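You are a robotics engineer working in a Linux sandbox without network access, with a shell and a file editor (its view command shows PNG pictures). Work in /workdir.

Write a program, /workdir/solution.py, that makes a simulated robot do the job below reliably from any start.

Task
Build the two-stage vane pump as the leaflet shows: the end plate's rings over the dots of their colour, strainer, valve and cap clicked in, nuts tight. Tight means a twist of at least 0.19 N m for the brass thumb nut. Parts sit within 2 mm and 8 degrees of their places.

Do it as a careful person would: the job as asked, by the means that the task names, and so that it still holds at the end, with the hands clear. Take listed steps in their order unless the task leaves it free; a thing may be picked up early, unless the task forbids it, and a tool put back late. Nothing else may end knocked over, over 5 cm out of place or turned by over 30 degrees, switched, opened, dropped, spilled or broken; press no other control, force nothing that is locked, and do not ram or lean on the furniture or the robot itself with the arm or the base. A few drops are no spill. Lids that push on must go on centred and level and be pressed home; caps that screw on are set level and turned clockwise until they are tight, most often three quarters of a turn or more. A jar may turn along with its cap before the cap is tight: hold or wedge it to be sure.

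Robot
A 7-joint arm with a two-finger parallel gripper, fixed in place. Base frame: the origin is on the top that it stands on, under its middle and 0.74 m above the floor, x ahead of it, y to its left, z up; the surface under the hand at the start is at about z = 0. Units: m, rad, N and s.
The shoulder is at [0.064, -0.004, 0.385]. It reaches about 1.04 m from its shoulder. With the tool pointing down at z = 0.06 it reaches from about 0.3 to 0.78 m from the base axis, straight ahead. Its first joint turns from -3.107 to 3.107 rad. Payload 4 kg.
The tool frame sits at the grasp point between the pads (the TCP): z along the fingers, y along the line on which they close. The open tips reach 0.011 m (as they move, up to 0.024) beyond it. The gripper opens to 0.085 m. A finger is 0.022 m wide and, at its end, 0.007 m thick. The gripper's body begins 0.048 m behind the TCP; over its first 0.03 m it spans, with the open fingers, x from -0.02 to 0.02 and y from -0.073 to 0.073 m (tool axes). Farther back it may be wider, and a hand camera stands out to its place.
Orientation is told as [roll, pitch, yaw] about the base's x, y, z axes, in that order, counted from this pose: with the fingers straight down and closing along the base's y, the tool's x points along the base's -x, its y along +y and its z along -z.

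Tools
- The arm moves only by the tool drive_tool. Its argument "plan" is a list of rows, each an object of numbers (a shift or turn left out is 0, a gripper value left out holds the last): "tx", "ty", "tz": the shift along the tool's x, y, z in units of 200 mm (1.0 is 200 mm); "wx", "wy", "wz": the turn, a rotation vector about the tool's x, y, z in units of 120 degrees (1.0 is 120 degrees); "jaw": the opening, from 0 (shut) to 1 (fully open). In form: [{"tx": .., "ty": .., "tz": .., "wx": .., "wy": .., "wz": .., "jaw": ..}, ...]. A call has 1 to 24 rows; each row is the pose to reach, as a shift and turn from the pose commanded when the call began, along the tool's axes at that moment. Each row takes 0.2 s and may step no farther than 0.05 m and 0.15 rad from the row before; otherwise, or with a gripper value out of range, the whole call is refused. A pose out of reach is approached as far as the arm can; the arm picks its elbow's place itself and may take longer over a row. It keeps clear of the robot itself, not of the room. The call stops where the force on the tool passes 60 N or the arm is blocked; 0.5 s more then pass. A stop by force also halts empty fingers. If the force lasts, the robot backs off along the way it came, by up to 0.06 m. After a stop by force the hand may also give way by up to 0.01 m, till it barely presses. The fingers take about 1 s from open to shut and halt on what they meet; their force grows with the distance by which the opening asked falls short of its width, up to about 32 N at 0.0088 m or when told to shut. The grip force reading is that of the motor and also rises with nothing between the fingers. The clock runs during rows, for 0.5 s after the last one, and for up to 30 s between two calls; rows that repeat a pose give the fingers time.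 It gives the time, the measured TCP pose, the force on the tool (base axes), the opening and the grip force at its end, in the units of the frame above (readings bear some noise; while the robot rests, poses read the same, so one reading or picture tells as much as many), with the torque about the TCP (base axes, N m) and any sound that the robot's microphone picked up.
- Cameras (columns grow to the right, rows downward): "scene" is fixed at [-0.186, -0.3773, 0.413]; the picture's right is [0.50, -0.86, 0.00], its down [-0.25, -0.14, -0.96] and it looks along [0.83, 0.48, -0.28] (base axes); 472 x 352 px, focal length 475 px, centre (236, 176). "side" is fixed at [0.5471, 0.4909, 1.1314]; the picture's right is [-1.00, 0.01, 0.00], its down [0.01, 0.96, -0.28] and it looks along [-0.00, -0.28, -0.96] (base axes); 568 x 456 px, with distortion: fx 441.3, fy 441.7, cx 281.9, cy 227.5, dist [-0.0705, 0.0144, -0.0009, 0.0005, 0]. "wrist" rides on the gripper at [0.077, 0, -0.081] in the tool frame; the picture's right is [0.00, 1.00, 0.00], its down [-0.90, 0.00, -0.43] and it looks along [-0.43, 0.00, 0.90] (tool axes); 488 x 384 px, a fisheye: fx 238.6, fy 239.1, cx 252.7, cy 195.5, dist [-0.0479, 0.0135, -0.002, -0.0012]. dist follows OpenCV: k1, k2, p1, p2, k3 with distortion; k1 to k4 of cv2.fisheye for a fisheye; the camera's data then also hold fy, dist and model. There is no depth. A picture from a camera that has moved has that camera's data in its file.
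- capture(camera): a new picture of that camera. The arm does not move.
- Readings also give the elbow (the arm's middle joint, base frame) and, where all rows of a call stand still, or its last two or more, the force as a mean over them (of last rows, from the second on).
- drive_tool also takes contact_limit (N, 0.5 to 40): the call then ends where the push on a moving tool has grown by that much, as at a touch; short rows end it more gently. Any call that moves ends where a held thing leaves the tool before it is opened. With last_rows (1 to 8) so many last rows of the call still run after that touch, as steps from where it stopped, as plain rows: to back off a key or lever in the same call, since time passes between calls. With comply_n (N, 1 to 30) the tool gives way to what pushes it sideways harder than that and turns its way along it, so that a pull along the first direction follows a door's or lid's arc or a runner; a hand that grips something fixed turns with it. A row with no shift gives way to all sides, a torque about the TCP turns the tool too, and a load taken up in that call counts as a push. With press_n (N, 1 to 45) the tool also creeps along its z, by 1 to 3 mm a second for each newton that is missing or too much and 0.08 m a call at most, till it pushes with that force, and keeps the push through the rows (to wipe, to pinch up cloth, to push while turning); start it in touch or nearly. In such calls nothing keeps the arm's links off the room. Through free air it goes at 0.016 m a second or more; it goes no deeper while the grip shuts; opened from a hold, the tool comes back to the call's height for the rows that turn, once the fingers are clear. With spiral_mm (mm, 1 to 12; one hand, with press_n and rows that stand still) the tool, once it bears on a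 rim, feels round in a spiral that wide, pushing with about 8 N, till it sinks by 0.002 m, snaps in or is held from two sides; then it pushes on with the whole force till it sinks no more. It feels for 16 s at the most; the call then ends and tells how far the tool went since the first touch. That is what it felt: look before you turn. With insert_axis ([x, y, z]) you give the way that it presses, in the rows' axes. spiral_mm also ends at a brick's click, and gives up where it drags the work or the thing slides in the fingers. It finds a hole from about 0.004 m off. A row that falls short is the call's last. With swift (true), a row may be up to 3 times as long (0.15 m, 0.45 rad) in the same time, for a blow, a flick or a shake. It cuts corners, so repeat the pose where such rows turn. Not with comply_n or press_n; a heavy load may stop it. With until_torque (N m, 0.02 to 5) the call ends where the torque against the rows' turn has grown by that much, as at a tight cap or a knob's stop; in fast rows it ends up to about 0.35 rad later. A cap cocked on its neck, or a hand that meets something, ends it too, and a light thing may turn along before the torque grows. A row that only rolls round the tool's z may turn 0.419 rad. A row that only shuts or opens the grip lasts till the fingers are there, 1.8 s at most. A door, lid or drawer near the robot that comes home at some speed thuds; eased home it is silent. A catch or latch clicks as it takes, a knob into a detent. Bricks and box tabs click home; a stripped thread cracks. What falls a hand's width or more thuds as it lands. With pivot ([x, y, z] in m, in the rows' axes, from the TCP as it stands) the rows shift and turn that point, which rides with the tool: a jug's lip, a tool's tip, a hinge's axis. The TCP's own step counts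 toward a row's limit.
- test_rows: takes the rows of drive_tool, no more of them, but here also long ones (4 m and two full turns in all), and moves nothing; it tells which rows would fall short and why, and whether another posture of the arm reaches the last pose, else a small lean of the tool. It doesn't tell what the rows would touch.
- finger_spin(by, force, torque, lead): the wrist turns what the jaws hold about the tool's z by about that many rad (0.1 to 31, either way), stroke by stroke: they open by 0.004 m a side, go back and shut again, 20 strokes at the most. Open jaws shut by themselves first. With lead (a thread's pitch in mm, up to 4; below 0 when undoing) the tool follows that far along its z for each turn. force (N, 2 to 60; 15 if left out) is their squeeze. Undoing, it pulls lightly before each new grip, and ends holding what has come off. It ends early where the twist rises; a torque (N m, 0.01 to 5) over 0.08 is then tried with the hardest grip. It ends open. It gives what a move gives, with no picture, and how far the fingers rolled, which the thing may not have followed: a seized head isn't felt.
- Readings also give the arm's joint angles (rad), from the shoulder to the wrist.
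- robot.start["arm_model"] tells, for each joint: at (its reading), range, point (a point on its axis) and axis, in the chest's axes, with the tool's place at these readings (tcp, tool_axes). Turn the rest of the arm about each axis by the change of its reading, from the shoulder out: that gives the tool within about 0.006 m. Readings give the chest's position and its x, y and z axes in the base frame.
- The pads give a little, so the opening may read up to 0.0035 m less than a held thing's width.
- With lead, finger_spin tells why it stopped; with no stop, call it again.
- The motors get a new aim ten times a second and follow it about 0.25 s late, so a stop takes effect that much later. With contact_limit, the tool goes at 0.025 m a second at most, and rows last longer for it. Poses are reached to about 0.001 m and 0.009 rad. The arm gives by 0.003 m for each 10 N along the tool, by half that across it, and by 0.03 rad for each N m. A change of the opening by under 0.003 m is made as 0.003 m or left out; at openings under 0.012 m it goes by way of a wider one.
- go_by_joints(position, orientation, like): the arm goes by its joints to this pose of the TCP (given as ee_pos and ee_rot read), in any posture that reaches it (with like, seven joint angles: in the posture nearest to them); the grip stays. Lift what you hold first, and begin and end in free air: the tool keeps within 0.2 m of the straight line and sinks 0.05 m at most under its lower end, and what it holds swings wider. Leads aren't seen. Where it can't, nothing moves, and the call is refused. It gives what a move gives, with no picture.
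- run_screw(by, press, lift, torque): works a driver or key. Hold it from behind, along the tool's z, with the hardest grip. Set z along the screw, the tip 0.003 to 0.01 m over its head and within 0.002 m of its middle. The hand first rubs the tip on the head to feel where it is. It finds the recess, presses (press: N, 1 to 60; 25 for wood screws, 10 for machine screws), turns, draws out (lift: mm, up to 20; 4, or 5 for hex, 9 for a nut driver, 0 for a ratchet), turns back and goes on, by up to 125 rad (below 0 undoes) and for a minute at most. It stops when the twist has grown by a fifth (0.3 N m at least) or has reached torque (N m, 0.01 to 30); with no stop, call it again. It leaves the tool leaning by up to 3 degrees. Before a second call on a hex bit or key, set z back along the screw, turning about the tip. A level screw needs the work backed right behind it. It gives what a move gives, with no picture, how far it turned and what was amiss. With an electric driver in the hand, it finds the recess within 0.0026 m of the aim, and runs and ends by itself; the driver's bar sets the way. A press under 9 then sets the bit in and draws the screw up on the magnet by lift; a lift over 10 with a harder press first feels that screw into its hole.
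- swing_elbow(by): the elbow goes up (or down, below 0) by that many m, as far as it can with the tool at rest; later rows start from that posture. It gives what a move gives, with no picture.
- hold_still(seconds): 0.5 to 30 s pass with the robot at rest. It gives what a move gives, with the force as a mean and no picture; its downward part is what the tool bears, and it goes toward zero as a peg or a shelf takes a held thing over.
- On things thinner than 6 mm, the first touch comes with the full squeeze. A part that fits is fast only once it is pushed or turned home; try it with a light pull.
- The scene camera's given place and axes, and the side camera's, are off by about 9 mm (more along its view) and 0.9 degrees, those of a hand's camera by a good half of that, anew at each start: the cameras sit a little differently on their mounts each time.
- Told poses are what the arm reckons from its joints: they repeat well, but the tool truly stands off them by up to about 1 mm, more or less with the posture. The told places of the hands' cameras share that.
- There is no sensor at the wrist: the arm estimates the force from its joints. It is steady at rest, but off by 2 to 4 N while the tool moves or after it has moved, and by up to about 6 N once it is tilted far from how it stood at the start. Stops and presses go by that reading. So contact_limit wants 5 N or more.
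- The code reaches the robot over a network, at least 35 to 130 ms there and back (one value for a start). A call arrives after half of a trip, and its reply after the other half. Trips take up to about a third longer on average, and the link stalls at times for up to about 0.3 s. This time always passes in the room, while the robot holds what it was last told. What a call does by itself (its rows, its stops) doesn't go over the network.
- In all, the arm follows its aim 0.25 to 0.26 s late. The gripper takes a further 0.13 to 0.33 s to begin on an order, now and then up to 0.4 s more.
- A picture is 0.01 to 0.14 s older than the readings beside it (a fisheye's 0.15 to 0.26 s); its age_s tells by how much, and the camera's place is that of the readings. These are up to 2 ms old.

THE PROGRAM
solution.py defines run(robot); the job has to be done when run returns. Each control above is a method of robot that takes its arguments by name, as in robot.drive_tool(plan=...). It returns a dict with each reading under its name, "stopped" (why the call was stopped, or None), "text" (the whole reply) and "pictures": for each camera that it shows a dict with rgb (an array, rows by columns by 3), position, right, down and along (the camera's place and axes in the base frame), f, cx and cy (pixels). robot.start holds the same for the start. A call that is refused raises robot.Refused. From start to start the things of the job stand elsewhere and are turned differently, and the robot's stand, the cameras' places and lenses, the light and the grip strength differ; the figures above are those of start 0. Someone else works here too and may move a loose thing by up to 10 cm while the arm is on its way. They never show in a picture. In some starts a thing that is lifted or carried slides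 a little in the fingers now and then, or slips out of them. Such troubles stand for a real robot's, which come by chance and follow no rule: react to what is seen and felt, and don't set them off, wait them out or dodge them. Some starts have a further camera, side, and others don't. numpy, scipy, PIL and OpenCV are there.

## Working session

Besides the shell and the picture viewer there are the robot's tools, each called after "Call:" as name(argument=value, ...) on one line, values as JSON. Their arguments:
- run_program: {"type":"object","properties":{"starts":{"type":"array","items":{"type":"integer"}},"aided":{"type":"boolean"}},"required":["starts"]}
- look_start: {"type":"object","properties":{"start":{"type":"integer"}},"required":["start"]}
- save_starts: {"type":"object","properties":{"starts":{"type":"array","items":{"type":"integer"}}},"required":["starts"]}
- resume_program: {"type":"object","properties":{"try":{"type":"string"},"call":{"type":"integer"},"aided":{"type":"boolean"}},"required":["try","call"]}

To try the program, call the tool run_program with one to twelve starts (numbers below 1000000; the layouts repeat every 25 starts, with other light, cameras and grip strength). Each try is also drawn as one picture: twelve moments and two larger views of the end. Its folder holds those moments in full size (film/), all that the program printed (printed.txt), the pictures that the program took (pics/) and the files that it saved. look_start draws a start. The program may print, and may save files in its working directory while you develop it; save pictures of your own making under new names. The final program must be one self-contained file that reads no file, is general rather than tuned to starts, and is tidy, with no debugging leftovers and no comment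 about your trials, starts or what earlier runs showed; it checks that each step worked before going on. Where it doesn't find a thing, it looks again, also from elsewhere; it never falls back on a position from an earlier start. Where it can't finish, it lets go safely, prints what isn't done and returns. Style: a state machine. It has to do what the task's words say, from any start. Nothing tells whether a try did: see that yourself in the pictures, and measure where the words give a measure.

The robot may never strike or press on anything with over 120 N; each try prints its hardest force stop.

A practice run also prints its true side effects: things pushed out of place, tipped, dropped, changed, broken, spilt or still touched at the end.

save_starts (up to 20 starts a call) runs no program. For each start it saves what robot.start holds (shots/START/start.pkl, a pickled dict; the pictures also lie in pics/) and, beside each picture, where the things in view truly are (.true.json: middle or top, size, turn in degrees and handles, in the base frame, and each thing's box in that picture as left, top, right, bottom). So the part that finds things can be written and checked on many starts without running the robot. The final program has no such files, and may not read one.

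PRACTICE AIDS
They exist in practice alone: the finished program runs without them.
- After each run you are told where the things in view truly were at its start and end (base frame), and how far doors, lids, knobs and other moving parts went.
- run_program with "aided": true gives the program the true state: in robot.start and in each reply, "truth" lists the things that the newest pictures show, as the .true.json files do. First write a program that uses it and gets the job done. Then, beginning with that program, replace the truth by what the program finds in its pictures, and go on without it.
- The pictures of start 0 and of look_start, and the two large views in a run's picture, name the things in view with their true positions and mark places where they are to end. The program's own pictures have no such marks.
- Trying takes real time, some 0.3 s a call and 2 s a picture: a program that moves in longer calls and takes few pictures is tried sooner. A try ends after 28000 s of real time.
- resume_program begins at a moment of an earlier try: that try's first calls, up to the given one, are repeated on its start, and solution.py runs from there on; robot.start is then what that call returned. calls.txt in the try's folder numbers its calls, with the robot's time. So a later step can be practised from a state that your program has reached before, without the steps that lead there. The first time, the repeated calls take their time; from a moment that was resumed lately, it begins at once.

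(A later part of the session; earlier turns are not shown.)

```bash
cd /workdir && wc -l src/*.py && cat src/k_job.py
```

```text
    85 src/a_head.py
   176 src/b_shape.py
   173 src/c_models.py
   263 src/d_view.py
   372 src/e_find.py
   176 src/g_arm.py
   353 src/h_plan.py
   533 src/k_job.py
  2131 total


# ---------------------------------------------------------------------------------------------
# The job
# ---------------------------------------------------------------------------------------------

HEADROOM = 0.27         # nothing on the bench stands higher than this
MOST_TROUBLES = 6       # at one step
MOST_PLANS = 14         # for one step
CLICK_FORCE = 30        # N
NUT_TORQUE = 0.24       # N m
THREAD_PITCH = 1.0      # mm
SEAT_MERIT = 0.05


@dataclass(eq=False)
class Step:
    """One part of the leaflet.  Heights are those of its underside over the base's, in mm."""
    kind: str
    x: float
    y: float
    seat: float
    entry: float        # where it meets the shaft, the studs or its hole
    deck: float         # the top of the stack under the fingers
    fall: float = 0.0   # it is let go so far over its seat
    yaw: float = 0.0


def leaflet_steps(red=1):
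    """The steps in the leaflet's order, for a base whose red dot is on the given side."""
    shaft, studs = 98, 133
    both = (-1, 1)
    return [
        Step("tall rotor", 0, SHAFT_Y, 38, shaft, 38),
        Step("tall stator", 0, 0, 38, studs, 38),
        *(Step("tall vane", side * VANE_X, SHAFT_Y, 38, 68, 68, fall=15) for side in both),
        Step("middle plate", 0, 0, 68, studs, 68),
        Step("short rotor", 0, SHAFT_Y, 76, shaft, 76),
        Step("short stator", 0, 0, 76, studs, 76),
        *(Step("short vane", side * VANE_X, SHAFT_Y, 76, 94, 94, fall=10) for side in both),
        Step("end plate", 0, 0, 94, studs, 94, yaw=np.pi * (red < 0)),
        Step("cap", 0, 0, 99, 104, 104),
        Step("valve", red * PORT_X, 0, 96, 104, 104),
        Step("strainer", -red * PORT_X, 0, 96, 104, 104),
        *(Step("spacer", side * STUD_X, 0, 104, studs, 104) for side in both),
        *(Step("nut", side * STUD_X, 0, 120, studs, 120) for side in both)]


class Trouble(Exception):
    """Something that the present state can't deal with."""


class Assembler:
    """The state machine: each state is a method that returns the next one."""

    def __init__(self, robot):
        self.robot, self.arm = robot, Arm(robot)
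        self.stand = Body("robot stand", np.eye(4))
        self.base = self.leaflet = None
        self.floor = HEADROOM   # all that isn't known lies below this height
        self.sweep = list(np.array([0, 45, -45, 90, -90, 20, -20, 135, -135]) * DEG)
        self.views = []         # pictures kept for the camera's calibration
        self.surveys = 0
        self.things = []        # what lies on the bench
        self.clutter = []       # points on things that have no model
        self.built = []         # what sits on the base
        self.steps = leaflet_steps()
        self.troubles = self.plans = 0
        self.part = self.transfer = self.pull = None
        self.hold = None        # the held part's pose in the tool frame
        self.fastened = False   # whether the present part was felt to go home

    def run(self, state=None):
        state = state or self.find_base
        while state:
            self.entering(state)  # dev
            try:
                state = state()
            except (Trouble, self.robot.Refused) as trouble:
                print(f"{state.__name__}: {trouble}")
                self.say('TROUBLE', trouble, self.extra())  # dev
                self.troubles += 1
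                state = self.recover if self.troubles <= MOST_TROUBLES + 3 else None
        if self.steps:
            print("Not done:", ", ".join(step.kind for step in self.steps))

    # ----- what is known -----

    def others(self, *without):
        bodies = [self.base, self.leaflet] + self.built + self.things
        return [body for body in bodies if body and body not in without]

    def room(self, *without):
        return Room([self.stand] + self.others(*without), self.floor, self.clutter)

    def seat_of(self, step, rise=0.0):
        return self.base.pose @ level_pose(step.x * MM, step.y * MM, (step.seat + rise) * MM, step.yaw)

    def goal_of(self, step):
        spun = step.kind == "nut"
        return Goal(self.seat_of(step, step.fall), self.floor + step.deck * MM,
                    (step.entry - step.seat - step.fall) * MM, repeat_angle(step.kind),
                    lean=(2 if spun else 32) * DEG, on_pump=True, spun=spun)

    def far_yaw(self):
        """The direction along the base that points away from the robot."""
        away = bearing(place_of(self.base.pose))
        return away + wrap(yaw_of(self.base.pose) - away, np.pi)

    def holds_part(self):
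        return self.hold is not None and abs(self.arm.gap - self.transfer.width + 1 * MM) < 3 * MM

    def is_on_guide(self, part):
        """Whether a part that was on its way in stands over its seat."""
        if not (self.transfer and self.transfer.goal.on_pump) or attitude(part) != STANDING:
            return False
        offset = part.middle - carry(self.transfer.target, part.shape.middle)
        return np.hypot(*offset[:2]) < 3 * MM and offset[2] < self.transfer.goal.stroke

    def tool_at(self, rise):
        """The tool's pose that has the held part so far above its target."""
        return shift(z=rise) @ self.transfer.target @ inverse(self.hold)

    def rise(self):
        """How far the held part is above its target."""
        return (self.arm.tool @ self.hold)[2, 3] - self.transfer.target[2, 3]

    # ----- moving and looking -----

    def travel(self, goal):
        arm = self.arm
        load = None if self.hold is None else Body(self.part.kind, self.hold)
        room = self.room(self.part) if load else self.room()
        route = next(free_routes(room, arm.aim, arm.joints, goal, arm.gap, load), None)
        if route is None:
            raise Trouble("there is no free way")
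        if not all(arm.go(pose) for pose in route):
            raise Trouble("the arm was stopped on its way")

    def look_at(self, target, distance, yaw, leans=(15, 28, 0, 40, -15, 52, -30)):
        """Views of a point from the first pose that has room: one, or none."""
        room = self.room()
        for angle, lean in itertools.product((0, 30, -30, 70, -70), leans):
            tool = tool_pose((0, 0, 0), yaw + angle * DEG, lean * DEG)
            tool = shift(*(target - carry(tool @ self.arm.camera.mount, distance * UP))) @ tool
            if (tool[2, 3] > 0.09 and room.allows(tool, FULL_GAP, 20 * MM)
                    and strain(joints_for(tool)) < 2.6):
                self.travel(tool)
                return [self.arm.look()]
        return []

    def look_round(self, spot):
        """Close views from three sides of the top of what stands at a spot."""
        points = self.room().points
        top = points[np.linalg.norm((points - spot)[:, :2], axis=1) < 30 * MM, 2].max(initial=0.0)
        return [view for angle in (-70, 0, 70)
                for view in self.look_at(np.append(spot[:2], top), 0.2, bearing(spot) + angle * DEG)]

    def let_go(self):
        self.arm.grip(self.transfer.width + 8 * MM)
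        self.hold = None
        self.arm.lift(self.transfer.goal.stroke + 30 * MM, pace=15 * MM)

    # ----- states that find things -----

    def find_base(self):
        """Looks for the pump's base, from one place after the other."""
        merit, self.base = locate_base([self.arm.look()], [self.stand])
        self.say('base', merit)  # dev
        if merit > 0.3:
            return self.overlook
        self.base = None
        return self.move_on

    def move_on(self):
        if not self.sweep:
            print("The pump's base is nowhere to be seen.")
            return None
        angle = self.sweep.pop(0)
        self.travel(tool_pose(around_shoulder(angle, 0.42, 0.38), angle))
        return self.find_base

    def overlook(self):
        """Makes sure of the base from high above, and finds the leaflet that stands beside it."""
        middle, views = self.base.middle, []
        place = around_shoulder(bearing(middle) + 0.1 * np.sin(2 * self.troubles),
                                np.clip(outreach(middle), 0.3, 0.52), 0.35)
        for angle in (90, 0, -90):
            self.travel(tool_pose(place, self.far_yaw() + angle * DEG))
            views.append(self.arm.look())
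        merit, seen = locate_base(views[1:2], [self.stand])
        if merit < 0.3:
            raise Trouble("what looked like the base isn't it")
        base = max((Body("base", seen.pose @ turn(z=angle)) for angle in (0, np.pi)),
                   key=lambda base: calibrate(base, views).support)
        fit = calibrate(base, views)
        support, leaflet = locate_leaflet(views, base, [base])
        self.say('overlook', merit, fit.support, support)  # dev
        if min(fit.support, support) < 0.5:
            raise Trouble("the base and its leaflet can't be made out")
        self.base, self.leaflet, self.views, self.floor = base, leaflet, views, 0.0
        return self.read_dots

    def read_dots(self):
        """Looks at the base closely from all sides and reads on which side its red dot is."""
        middle = carry(self.base.pose, 50 * MM * UP)
        for angle, leans in ((-90, (0, -12)), (0, (25, 12)), (0, (0, -12)), (90, (-25, -12)), (90, (0, 12))):
            self.views += self.look_at(middle, 0.24, self.far_yaw() + (angle + 8 * self.troubles) * DEG, leans)
        fit = calibrate(self.base, self.views)
        red = red_side(self.base, DOT_POINTS, self.views[3:])
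        self.say('dots', red, fit.support, len(self.views))  # dev
        if not red or fit.support < 0.5:
            raise Trouble("the dots on the base can't be read")
        self.steps = leaflet_steps(red)
        return self.survey

    def survey(self):
        """Looks over the whole bench, each time from other places, and finds what lies there."""
        columns = (0.36, 0.18, 0.0, -0.2, -0.4)
        spots = np.array([(x, -0.11) for x in columns] + [(x, 0.11) for x in columns[::-1]])
        spots += 0.06 * heading(2.4 * self.surveys) * (self.surveys > 0)
        views = self.look_round(self.part.middle) if self.part else []
        for target in carry(self.base.pose, raised(spots, 0.0)):
            views += self.look_at(target, 0.29, bearing(target))
        if self.views:
            fit = calibrate(self.base, self.views + views)
            self.say('calibrated', fit.values / np.repeat([MM, DEG, MM, DEG], 3), fit.support)  # dev
            self.floor, views, self.views = self.base.pose[2, 3], self.views[3:] + views, []
        self.surveys += 1
        if refine(self.leaflet, views, [self.base], doubt=(5, 5, 0, 0, 0, 2)).support < 0.45:
            self.say('leaflet lost')  # dev
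            self.leaflet = locate_leaflet(views, self.base, [self.base])[1]
        fixed = [self.stand, self.leaflet, self.base] + self.built
        step = self.steps[0]
        finder = Finder(views, self.base, fixed, (self.part or step).kind if self.troubles else None)
        hints = self.things + [Body(step.kind, self.seat_of(step, rise))
                               for rise in np.arange(0, step.entry - step.seat, 4) if self.part]
        self.things = finder.find([step.kind for step in self.steps] + list(FIXTURES), hints)
        self.clutter = [finder.coarse.clutter(fixed + self.things)]
        self.surveyed(views)  # dev
        return self.choose

    # ----- states that move a part -----

    def choose(self):
        """Picks the part for the next step, and the grasp that takes it there or to a free spot."""
        self.plans += 1
        if not self.steps or self.plans > MOST_PLANS:
            return self.retreat
        kind = self.steps[0].kind
        parts = [body for body in self.things if body.kind == kind]
        if not parts:
            raise Trouble(f"the {kind} isn't to be seen")
        parts.sort(key=lambda body: (body is not self.part, apart(body.pose, self.base.pose)))
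        for self.part in filter(self.is_on_guide, parts):
            rise = self.part.middle[2] - carry(self.transfer.target, self.part.shape.middle)[2]
            self.part.pose = shift(z=rise) @ self.transfer.target
            needs_hand = kind in PLUGS | {"nut"} and not self.fastened
            return self.approach if needs_hand or rise > 2 * MM else self.check
        if not self.built and any(map(self.sets_aside, filter(self.gets_hemmed_in, self.things))):
            return self.approach
        for care, self.part in itertools.product(CARES, parts):
            room = self.room(self.part)
            self.transfer = self.plan(room, self.part, care)
            if self.transfer:
                return self.approach
            for self.pull in drags(room, self.part, care):
                if self.plan(room, Body(kind, shift(*self.pull.way) @ self.part.pose), care):
                    return self.drag
        return self.make_room

    def make_room(self):
        """Draws a part that can't be grasped nearer, or takes a neighbour out of its way."""
        part = self.part
        for self.pull in drags(self.room(part), part, CARES[0]):
            return self.drag
        near = sorted(neighbours(part, self.things, 60 * MM), key=lambda body: -overlap(body, part))
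        if any(self.sets_aside(body) for body in near if body.kind not in FIXTURES):
            return self.approach
        raise Trouble(f"the {part.kind} can't be grasped")

    def gets_hemmed_in(self, part):
        """Whether the growing stack would leave no room to grasp a part."""
        if part.kind in FIXTURES or overlap(part, self.base) < -40 * MM:
            return False
        earlier = itertools.takewhile(lambda step: step.kind != part.kind, self.steps)
        stack = [Body(step.kind, self.seat_of(step)) for step in earlier]
        room = Room([self.stand] + self.others(part) + stack, self.floor, self.clutter)
        return not self.plan(room, part, CARES[0])

    def sets_aside(self, part):
        """Plans to take a part to a free spot; returns whether there is a way."""
        room = self.room(part)
        for care in CARES:
            transfer = self.plan_staging(room, part, care)
            if transfer:
                self.part, self.transfer = part, transfer
                return True
        return False

    def plan(self, room, part, care, relay=True):
        """The first of the transfers that bring a part to its seat, or None."""
        return self.plan_seating(room, part, care) or self.plan_staging(room, part, care, relay)

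    def plan_seating(self, room, part, care):
        if attitude(part) != STANDING or is_askew(part):
            return None
        step = next(step for step in self.steps if step.kind == part.kind)
        return plan_transfer(room, part, self.goal_of(step), self.far_yaw(), care)

    def plan_staging(self, room, part, care, relay=True):
        """Stands a part on a free spot or, with a relay, lays it down where it can be stood up."""
        for goal in staging_goals(room, part, self.base, relay):
            transfer = plan_transfer(room, part, goal, bearing(place_of(goal.pose)), care)
            if transfer:
                staged = Body(part.kind, transfer.target)
                if (self.plan_seating(room, staged, care) if attitude(staged) == STANDING
                        else self.plan_staging(room, staged, care, relay=False)):
                    return transfer
        return None

    def make_sure_of_part(self, doubt=(4, 4, 0, 0, 0, 8), rounds=(WIDE, NARROW)):
        """Looks where exactly the part lies; returns whether that is about where it was thought."""
        part, before = self.part, self.part.pose
        view, others = self.arm.look(), self.others(self.part)
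        fit = refine(part, [view], others, doubt, rounds)
        merit = fit.support * likeness(part, [view], others)
        self.keep(view, 'hover', fit, before, merit)  # dev
        if merit < 0.2:
            part.pose = before
            raise Trouble(f"the {part.kind} isn't where it was")
        return np.abs(carry(before, part.shape.skin) - part.skin).max() < 5 * MM

    def drag(self):
        """Hooks the shut fingers into a stator's bore and draws it within reach."""
        arm, part, pull = self.arm, self.part, self.pull

        def hook():
            return shift(*part.middle[:2], part.bottom) @ pull.hook

        self.travel(shift(z=HOVER) @ hook())
        self.make_sure_of_part()
        arm.grip(0.0)
        arm.settle(shift(z=20 * MM) @ hook(), within=1 * MM)
        if not arm.line(hook(), pace=5 * MM, contact_limit=8):
            raise Trouble("the fingers met something")
        slack = 7 * MM * pull.way / np.linalg.norm(pull.way)
        arm.line(shift(*pull.way + slack) @ arm.aim, pace=5 * MM, contact_limit=20)
        self.say('drawn', arm.reply['stopped'], arm.force)  # dev
        arm.line(shift(*-slack) @ arm.aim)
        part.pose = shift(*(place_of(arm.aim) - place_of(hook()))[:2]) @ part.pose
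        arm.lift(HOVER)
        arm.grip(FULL_GAP)
        self.make_sure_of_part((6, 6, 0, 0, 0, 15), ((12, 10, 8), WIDE, NARROW))
        return self.choose

    def approach(self):
        """Goes over the part and looks where exactly it lies."""
        transfer = self.transfer
        if not self.is_on_guide(self.part):
            self.part.pose = transfer.source
        self.say('plan', self.part.kind, 'hold', place_of(transfer.hold) / MM, 'up', transfer.hold[:3, 2], transfer.goal.on_pump, round(transfer.opening, 3))  # dev
        self.travel(shift(z=HOVER) @ self.part.pose @ inverse(transfer.hold))
        self.arm.grip(transfer.opening)
        return self.grasp if self.make_sure_of_part() else self.choose

    def grasp(self):
        arm, part, planned = self.arm, self.part, self.transfer.hold
        tool = part.pose @ inverse(planned)
        arm.settle(shift(z=20 * MM) @ tool, within=0.6 * MM)
        if not arm.line(tool, pace=5 * MM, contact_limit=8):
            self.say('touch', (arm.tool[2, 3] - tool[2, 3]) / MM, arm.force)  # dev
            if arm.tool[2, 3] > tool[2, 3] + 2.5 * MM:
                raise Trouble("the fingers met something")
            arm.lift(1 * MM)
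        arm.grip(0.0)
        self.hold = moved_to(planned, place_of(inverse(arm.tool) @ part.pose))
        self.hold[1, 3] = planned[1, 3]
        self.hold = squared(part.kind, self.hold)
        self.say('gripped %.1f/%.1f' % (arm.gap / MM, self.transfer.width / MM), arm.reply['finger_force'], place_of(self.hold) / MM, arm.force)  # dev
        if not self.holds_part():
            arm.grip(self.transfer.opening)
            raise Trouble(f"the fingers haven't got the {part.kind}")
        if self.is_on_guide(part):
            return self.insert
        if not (arm.line(shift(z=10 * MM) @ tool, pace=5 * MM)
                and arm.line(shift(z=HOVER) @ tool, pace=20 * MM)):
            raise Trouble(f"the {part.kind} didn't come up")
        return self.bring

    def bring(self):
        """Carries the part over its goal and looks how it sits in the hand."""
        arm, part, goal = self.arm, self.part, self.transfer.goal
        self.travel(self.tool_at(goal.stroke + 20 * MM))
        view = arm.look()
        if not self.holds_part():
            raise Trouble(f"the {part.kind} has slipped out")
        part.pose = view.tool @ self.hold
        expected = part.pose  # dev
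        fit = refine(part, [view], doubt=(1, 0.5, 1.5, 0.3, 2, 2 if "rotor" in part.kind else 0.3),
                     axes=view.tool)
        self.keep(view, 'hand', fit, expected)  # dev
        self.hold = inverse(view.tool) @ part.pose
        return self.insert if goal.on_pump else self.set_down

    def set_down(self):
        arm = self.arm
        arm.settle(self.tool_at(8 * MM), within=1 * MM)
        arm.line(self.tool_at(-2 * MM), pace=2 * MM, contact_limit=5)
        self.say('set down', self.rise() / MM, arm.force)  # dev
        self.part.pose = self.transfer.target
        self.let_go()
        return self.choose

    def insert(self):
        """Lowers the part into its place; where it catches on a rim, it feels its way in."""
        arm, kind = self.arm, self.part.kind
        arm.heard = ""
        if self.rise() > self.transfer.goal.stroke:
            arm.settle(self.tool_at(self.transfer.goal.stroke + 4 * MM))
        self.say('settled', self.offset(), arm.force)  # dev
        for _ in range(4):
            arm.line(shift(z=-self.rise() - 1.5 * MM) @ arm.aim, pace=5 * MM, contact_limit=8)
            self.say('down', self.offset(), arm.force, self.extra())  # dev
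            if not self.holds_part():
                raise Trouble(f"the {kind} has slipped out")
            if kind in PLUGS:
                return self.click
            if kind == "nut" and self.rise() < 8 * MM:
                return self.screw
            if self.rise() < 2.5 * MM:
                return self.release
            arm.press(10, spiral=3 * MM)
            self.say('spiral', self.offset(), arm.force, self.extra())  # dev
        raise Trouble(f"the {kind} doesn't go in")

    def click(self):
        """Presses a plug home till it is heard to snap in."""
        arm = self.arm
        for spiral in (None, 3 * MM):
            arm.press(CLICK_FORCE, spiral)
            self.say('press', self.offset(), arm.force, self.extra())  # dev
            arm.line(shift(z=1 * MM) @ arm.tool)
            if "snap" in arm.heard or "click" in arm.heard:
                return self.release
        raise Trouble(f"the {self.part.kind} doesn't click in")

    def screw(self):
        """Runs a nut down its stud till it twice bears the twist, then gives it the hardest grip."""
        arm, tight = self.arm, 0
        for _ in range(8):
            bore = arm.spin(by=31, force=15, torque=NUT_TORQUE, lead=THREAD_PITCH)
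            self.say('spin', round(self.rise() / MM, 1), self.extra())  # dev
            tight = tight + 1 if bore else 0
            if tight == 2:
                arm.spin(by=1.5, force=60, torque=2 * NUT_TORQUE)
                self.say('last', round(self.rise() / MM, 1), self.extra())  # dev
                return self.release
        raise Trouble("the nut doesn't get tight")

    def release(self):
        self.fastened = True
        self.let_go()
        return self.check

    def check(self):
        """Looks whether the part sits in its place, and from other sides too if that is unclear."""
        part = self.part
        seat = shift(z=-self.steps[0].fall * MM) @ self.transfer.target
        self.arm.grip(FULL_GAP)
        view = self.arm.look()
        if not self.sits(seat, [view]) and not self.sits(seat, self.look_round(place_of(seat))):
            raise Trouble(f"the {part.kind} isn't in its place")
        self.things.remove(part)
        self.built.append(part)
        self.steps.pop(0)
        self.negative(view)  # dev
        self.part = self.transfer = None
        self.troubles = self.plans = 0
        self.fastened = False
        return self.choose

    def sits(self, seat, views):
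        self.part.pose = seat
        seen, others = Body(self.part.kind, seat), self.others(self.part)
        fit = refine(seen, views, others, doubt=(0.5, 0.5, 2, 0, 0, 2))
        merit = fit.support * likeness(seen, views, others)
        self.part.pose = seen.pose; self.keep(views[0], 'seat', fit, seat, merit); self.part.pose = seat  # dev
        return merit > SEAT_MERIT and apart(seen.pose, seat) < 2.5 * MM

    # ----- states that get out of trouble -----

    def recover(self):
        """Frees the hand and goes up, to look afresh or to give up."""
        arm = self.arm
        arm.drive([arm.aim] * 3)
        if self.holds_part() and self.troubles <= MOST_TROUBLES + 1:
            return self.put_away
        if self.hold is not None:
            spot = np.append((arm.tool @ self.hold)[:2, 3], self.floor)
            self.part.pose, self.hold = resting(self.part.kind, self.part.pose, spot), None
            arm.grip(self.transfer.width + 8 * MM)
        arm.lift(max(self.floor + 0.17 - arm.aim[2, 3], 0.01), pace=15 * MM)
        arm.grip(FULL_GAP)
        if self.troubles > MOST_TROUBLES:
            return self.retreat
        if not self.leaflet:
            return self.move_on
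        return self.read_dots if self.views else self.survey

    def put_away(self):
        """Puts the held part down on a free spot, to be grasped anew."""
        arm, part, room = self.arm, self.part, self.room(self.part)
        if apart(arm.tool, self.base.pose) < 0.2:
            arm.lift(max(self.floor + 0.15 - (arm.tool @ self.hold)[2, 3], 0.01), pace=10 * MM)
        for spot, angle in itertools.product(free_spots(room, part, self.base), sorted(wrap(TURNS), key=abs)):
            target = resting(part.kind, turn(z=angle) @ self.transfer.target, spot)
            tool = shift(z=10 * MM) @ target @ inverse(self.hold)
            if CARES[0].suits(tool) and room.has_shaft(tool, (self.transfer.width + 8 * MM,), HOVER, 2 * MM):
                self.transfer.target, self.transfer.goal = target, Goal(target, self.floor)
                return self.bring
        raise Trouble(f"there is no place for the {part.kind}")

    def retreat(self):
        """Takes the hand clear of the pump."""
        if self.leaflet:
            angle = bearing(self.base.middle)
            self.travel(tool_pose(around_shoulder(angle, 0.36, 0.33), angle))
        return None


def run(robot):
    Assembler(robot).run()
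```

```bash
cd /workdir && cat src/a_head.py src/g_arm.py
```

```text
"""Builds the two-stage vane pump with a 7-joint arm and its wrist camera.

Every thing on the bench is modelled as a few rounded blocks.  The models are fitted to the
edges in the wrist pictures to find where things are, and are used again to keep the hand clear
of them.  A state machine (Assembler) takes the parts through the leaflet's steps one by one.
Lengths are in metres, except in the model tables, which are in millimetres.
"""
import itertools
from dataclasses import dataclass, field
from functools import cached_property, lru_cache

import cv2
import numpy as np
from scipy import ndimage
from scipy.spatial import cKDTree
from scipy.spatial.transform import Rotation

MM = 0.001
DEG = np.pi / 180
UP = np.array([0.0, 0.0, 1.0])


# ---------------------------------------------------------------------------------------------
# Poses (4 x 4 matrices)
# ---------------------------------------------------------------------------------------------

def shift(x=0.0, y=0.0, z=0.0):
    pose = np.eye(4)
    pose[:3, 3] = x, y, z
    return pose


def turn(x=0.0, y=0.0, z=0.0):
    """The pose that turns by a rotation vector."""
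    pose = np.eye(4)
    pose[:3, :3] = cv2.Rodrigues(np.array([x, y, z], float))[0]
    return pose


def nudge(step):
    """The pose for a shift and a rotation vector, six numbers in all."""
    pose = turn(*step[3:6])
    pose[:3, 3] = step[:3]
    return pose


def level_pose(x, y, z, yaw):
    return shift(x, y, z) @ turn(z=yaw)


def inverse(pose):
    back = np.eye(4)
    back[:3, :3] = pose[:3, :3].T
    back[:3, 3] = -pose[:3, :3].T @ pose[:3, 3]
    return back


def carry(pose, points):
    return points @ pose[:3, :3].T + pose[:3, 3]


def place_of(pose):
    return pose[:3, 3]


def moved_to(pose, place):
    return shift(*(place - place_of(pose))) @ pose


def yaw_of(pose):
    return np.arctan2(pose[1, 0], pose[0, 0])


def turn_of(pose):
    return Rotation.from_matrix(pose[:3, :3]).as_rotvec()


def apart(first, second):
    """The distance between the origins of two poses."""
    return np.linalg.norm(place_of(first) - place_of(second))


def wrap(angle, period=2 * np.pi):
    return (angle + period / 2) % period - period / 2


# ---------------------------------------------------------------------------------------------
# The arm
# ---------------------------------------------------------------------------------------------

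SHOULDER = np.array([0.06, 0.0, 0.385])
UPPER_ARM, FOREARM, WRIST_TO_TOOL = 0.4208, 0.3143, 0.3095
JOINT_LOW = np.array([-2.9, -2.1, -3.0, 0.22, -2.9, -1.95, -2.85])
JOINT_HIGH = np.array([2.9, 2.1, 3.0, 2.48, 2.9, 1.95, 2.85])
STIFFNESS = np.array([6.7, 6.7, 3.3]) / MM      # N/m along the tool's axes
TOOL_DOWN = turn(y=np.pi)


def tool_pose(place, yaw, lean=0.0):
    """The tool with its camera on the side of the yaw; a lean points the fingers to that side."""
    return shift(*place) @ turn(z=yaw + np.pi) @ turn(y=lean) @ TOOL_DOWN


def bearing(place):
    return np.arctan2(place[1] - SHOULDER[1], place[0] - SHOULDER[0])


def outreach(place):
    return np.hypot(place[0] - SHOULDER[0], place[1] - SHOULDER[1])


def around_shoulder(angle, distance, height):
    return np.append(SHOULDER[:2] + distance * heading(angle), height)


def joints_for(tool):
    """Joint angles that reach a tool pose with the elbow up, or None."""
    wrist = carry(tool, -WRIST_TO_TOOL * UP) - SHOULDER
    bend = (wrist @ wrist - UPPER_ARM ** 2 - FOREARM ** 2) / (2 * UPPER_ARM * FOREARM)
    if abs(bend) > 1:
        return None
    swing, elbow = np.arctan2(wrist[1], wrist[0]), np.arccos(bend)
    lift = (np.arctan2(np.hypot(*wrist[:2]), wrist[2])
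            - np.arctan2(FOREARM * np.sin(elbow), UPPER_ARM + FOREARM * bend))
    rest = inverse(turn(z=swing) @ turn(y=lift + elbow)) @ tool @ turn(z=np.pi)
    roll, pitch = np.arctan2(rest[1, 2], rest[0, 2]), np.arccos(np.clip(rest[2, 2], -1, 1))
    spin = yaw_of(turn(y=-pitch) @ turn(z=-roll) @ rest)
    choices = [np.array([swing, lift, 0, elbow, wrap(flip - roll), side * pitch, wrap(flip - spin)])
               for flip, side in ((0, 1), (np.pi, -1))]
    choices = [q for q in choices if np.all(q > JOINT_LOW) and np.all(q < JOINT_HIGH)]
    return min(choices, key=strain, default=None)


def strain(joints):
    """How far the wrist is twisted from its easiest posture."""
    return abs(joints[4]) + 0.5 * abs(joints[6])


def arm_at(joints):
    """The elbow's place, the wrist's place and the tool's pose at some joint angles."""
    elbow = (shift(*SHOULDER) @ turn(z=joints[0]) @ turn(y=joints[1]) @ turn(z=-joints[2])
             @ shift(z=UPPER_ARM))
    wrist = elbow @ turn(y=joints[3]) @ turn(z=-joints[4]) @ shift(z=FOREARM)
    tool = wrist @ turn(y=joints[5]) @ turn(z=np.pi - joints[6]) @ shift(z=WRIST_TO_TOOL)
    return place_of(elbow), place_of(wrist), tool


def between(start, end, pace=40 * MM):
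    """Poses along the straight line after a start up to an end, at most a pace apart."""
    way, angles = place_of(end) - place_of(start), turn_of(inverse(start) @ end)
    count = int(max(1, np.ceil(np.linalg.norm(way) / pace),
                    np.ceil(np.linalg.norm(angles) / min(0.13, 10 * pace))))
    return [shift(*way * k / count) @ start @ turn(*angles * k / count)
            for k in range(1, count + 1)]


def is_straight(start, end):
    """Whether a move is better made on a line than by the joints."""
    return apart(start, end) < 0.25 and np.linalg.norm(turn_of(inverse(start) @ end)) < 0.12


class Arm:
    """The robot's controls in terms of poses; aim is the pose that it was last told."""

    def __init__(self, robot):
        self.robot, self.heard = robot, ""
        self.note(robot.start)
        self.aim = self.tool
        tool = shift(*robot.start["ee_pos"])
        axes = np.array(robot.start["arm_model"]["tool_axes"]).T
        tool[:3, :3] = Rotation.from_matrix(axes).as_matrix()
        self.camera = Camera(robot.start["pictures"]["wrist"], tool)

    def note(self, reply):
        self.reply = reply
        self.tool = shift(*reply["ee_pos"])
        self.tool[:3, :3] = Rotation.from_euler("xyz", reply["ee_rot"]).as_matrix()
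        self.tool = self.tool @ TOOL_DOWN
        self.gap = reply["finger_gap"]
        self.force = np.array(reply["ft_force"])
        self.joints = np.array(reply["joint angles"])
        self.heard += "".join(line for line in reply["text"].splitlines() if "heard" in line)

    def drive(self, poses, gap=None, **options):
        """Runs through poses; returns whether it got through without a stop."""
        for first in range(0, len(poses), 24):
            rows = []
            for pose in poses[first:first + 24]:
                step = inverse(self.aim) @ pose
                numbers = np.concatenate([place_of(step) / 0.2, turn_of(step) / (120 * DEG)])
                rows.append(dict(zip(("tx", "ty", "tz", "wx", "wy", "wz"), numbers.tolist())))
                if gap is not None:
                    rows[-1]["jaw"] = float(np.clip(gap / FULL_GAP, 0, 1))
            self.note(self.robot.drive_tool(plan=rows, **options))
            if self.reply["stopped"]:
                self.aim = self.tool
                return False
            self.aim = pose
        return True

    def line(self, pose, pace=40 * MM, gap=None, **options):
        return self.drive(between(self.aim, pose, pace), gap, **options)

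    def settle(self, pose, within=0.3 * MM):
        """Goes to a pose in free air and corrects what the joints' friction leaves over."""
        self.line(pose, pace=10 * MM)
        for _ in range(4):
            miss = inverse(self.tool) @ pose
            if (np.linalg.norm((place_of(pose) - place_of(self.tool))[:2]) < within
                    and np.linalg.norm(turn_of(miss)) < 0.008):
                break
            self.line(self.aim @ nudge(0.7 * np.concatenate([place_of(miss), turn_of(miss)])))
        self.aim = pose

    def lift(self, height, pace=40 * MM):
        """Goes straight up into free air, where the tool stands at its aim again."""
        free = self.line(shift(z=height) @ self.aim, pace)
        if apart(self.aim, self.tool) > 1.5 * MM:
            self.aim = self.tool
        return free

    def press(self, force, spiral=None):
        """Pushes straight down, feeling round in a spiral if its width is given."""
        options = dict(spiral_mm=spiral / MM) if spiral else {}
        self.drive([self.aim] * 5, press_n=force, insert_axis=(-self.aim[2, :3]).tolist(), **options)
        push = self.tool[2, :3] * max(self.force[2], 0)
        self.aim = self.tool @ shift(*-push / STIFFNESS)

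    def grip(self, gap):
        self.drive([self.aim], gap)

    def spin(self, **options):
        """Turns what the jaws hold; returns whether that ended at the torque asked for."""
        self.note(self.robot.finger_spin(**options))
        self.aim = self.tool
        return "twist" in self.reply["text"]

    def by_joints(self, pose, joints, halvings=2):
        """Swings the joints evenly to a posture, in shorter legs if the whole one is refused."""
        angles = Rotation.from_matrix((pose @ inverse(TOOL_DOWN))[:3, :3]).as_euler("xyz")
        try:
            self.note(self.robot.go_by_joints(position=place_of(pose).tolist(),
                                              orientation=angles.tolist(), like=joints.tolist()))
        except self.robot.Refused:
            print('   refused', halvings, str(sys.exc_info()[1])[:200], self.joints, joints, file=LOG)  # dev
            if not halvings:
                return self.line(pose)
            middle = (self.joints + joints) / 2
            return (self.by_joints(arm_at(middle)[2], middle, halvings - 1)
                    and self.by_joints(pose, joints, halvings - 1))
        self.aim = self.tool if self.reply["stopped"] else pose
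        return not self.reply["stopped"]

    def go(self, pose):
        return self.line(pose) if is_straight(self.aim, pose) else self.by_joints(pose, joints_for(pose))

    def look(self):
        self.drive([self.aim] * 2)
        picture = self.robot.capture(camera="wrist")["pictures"]["wrist"]
        return View(self.camera, picture, self.gap)
```

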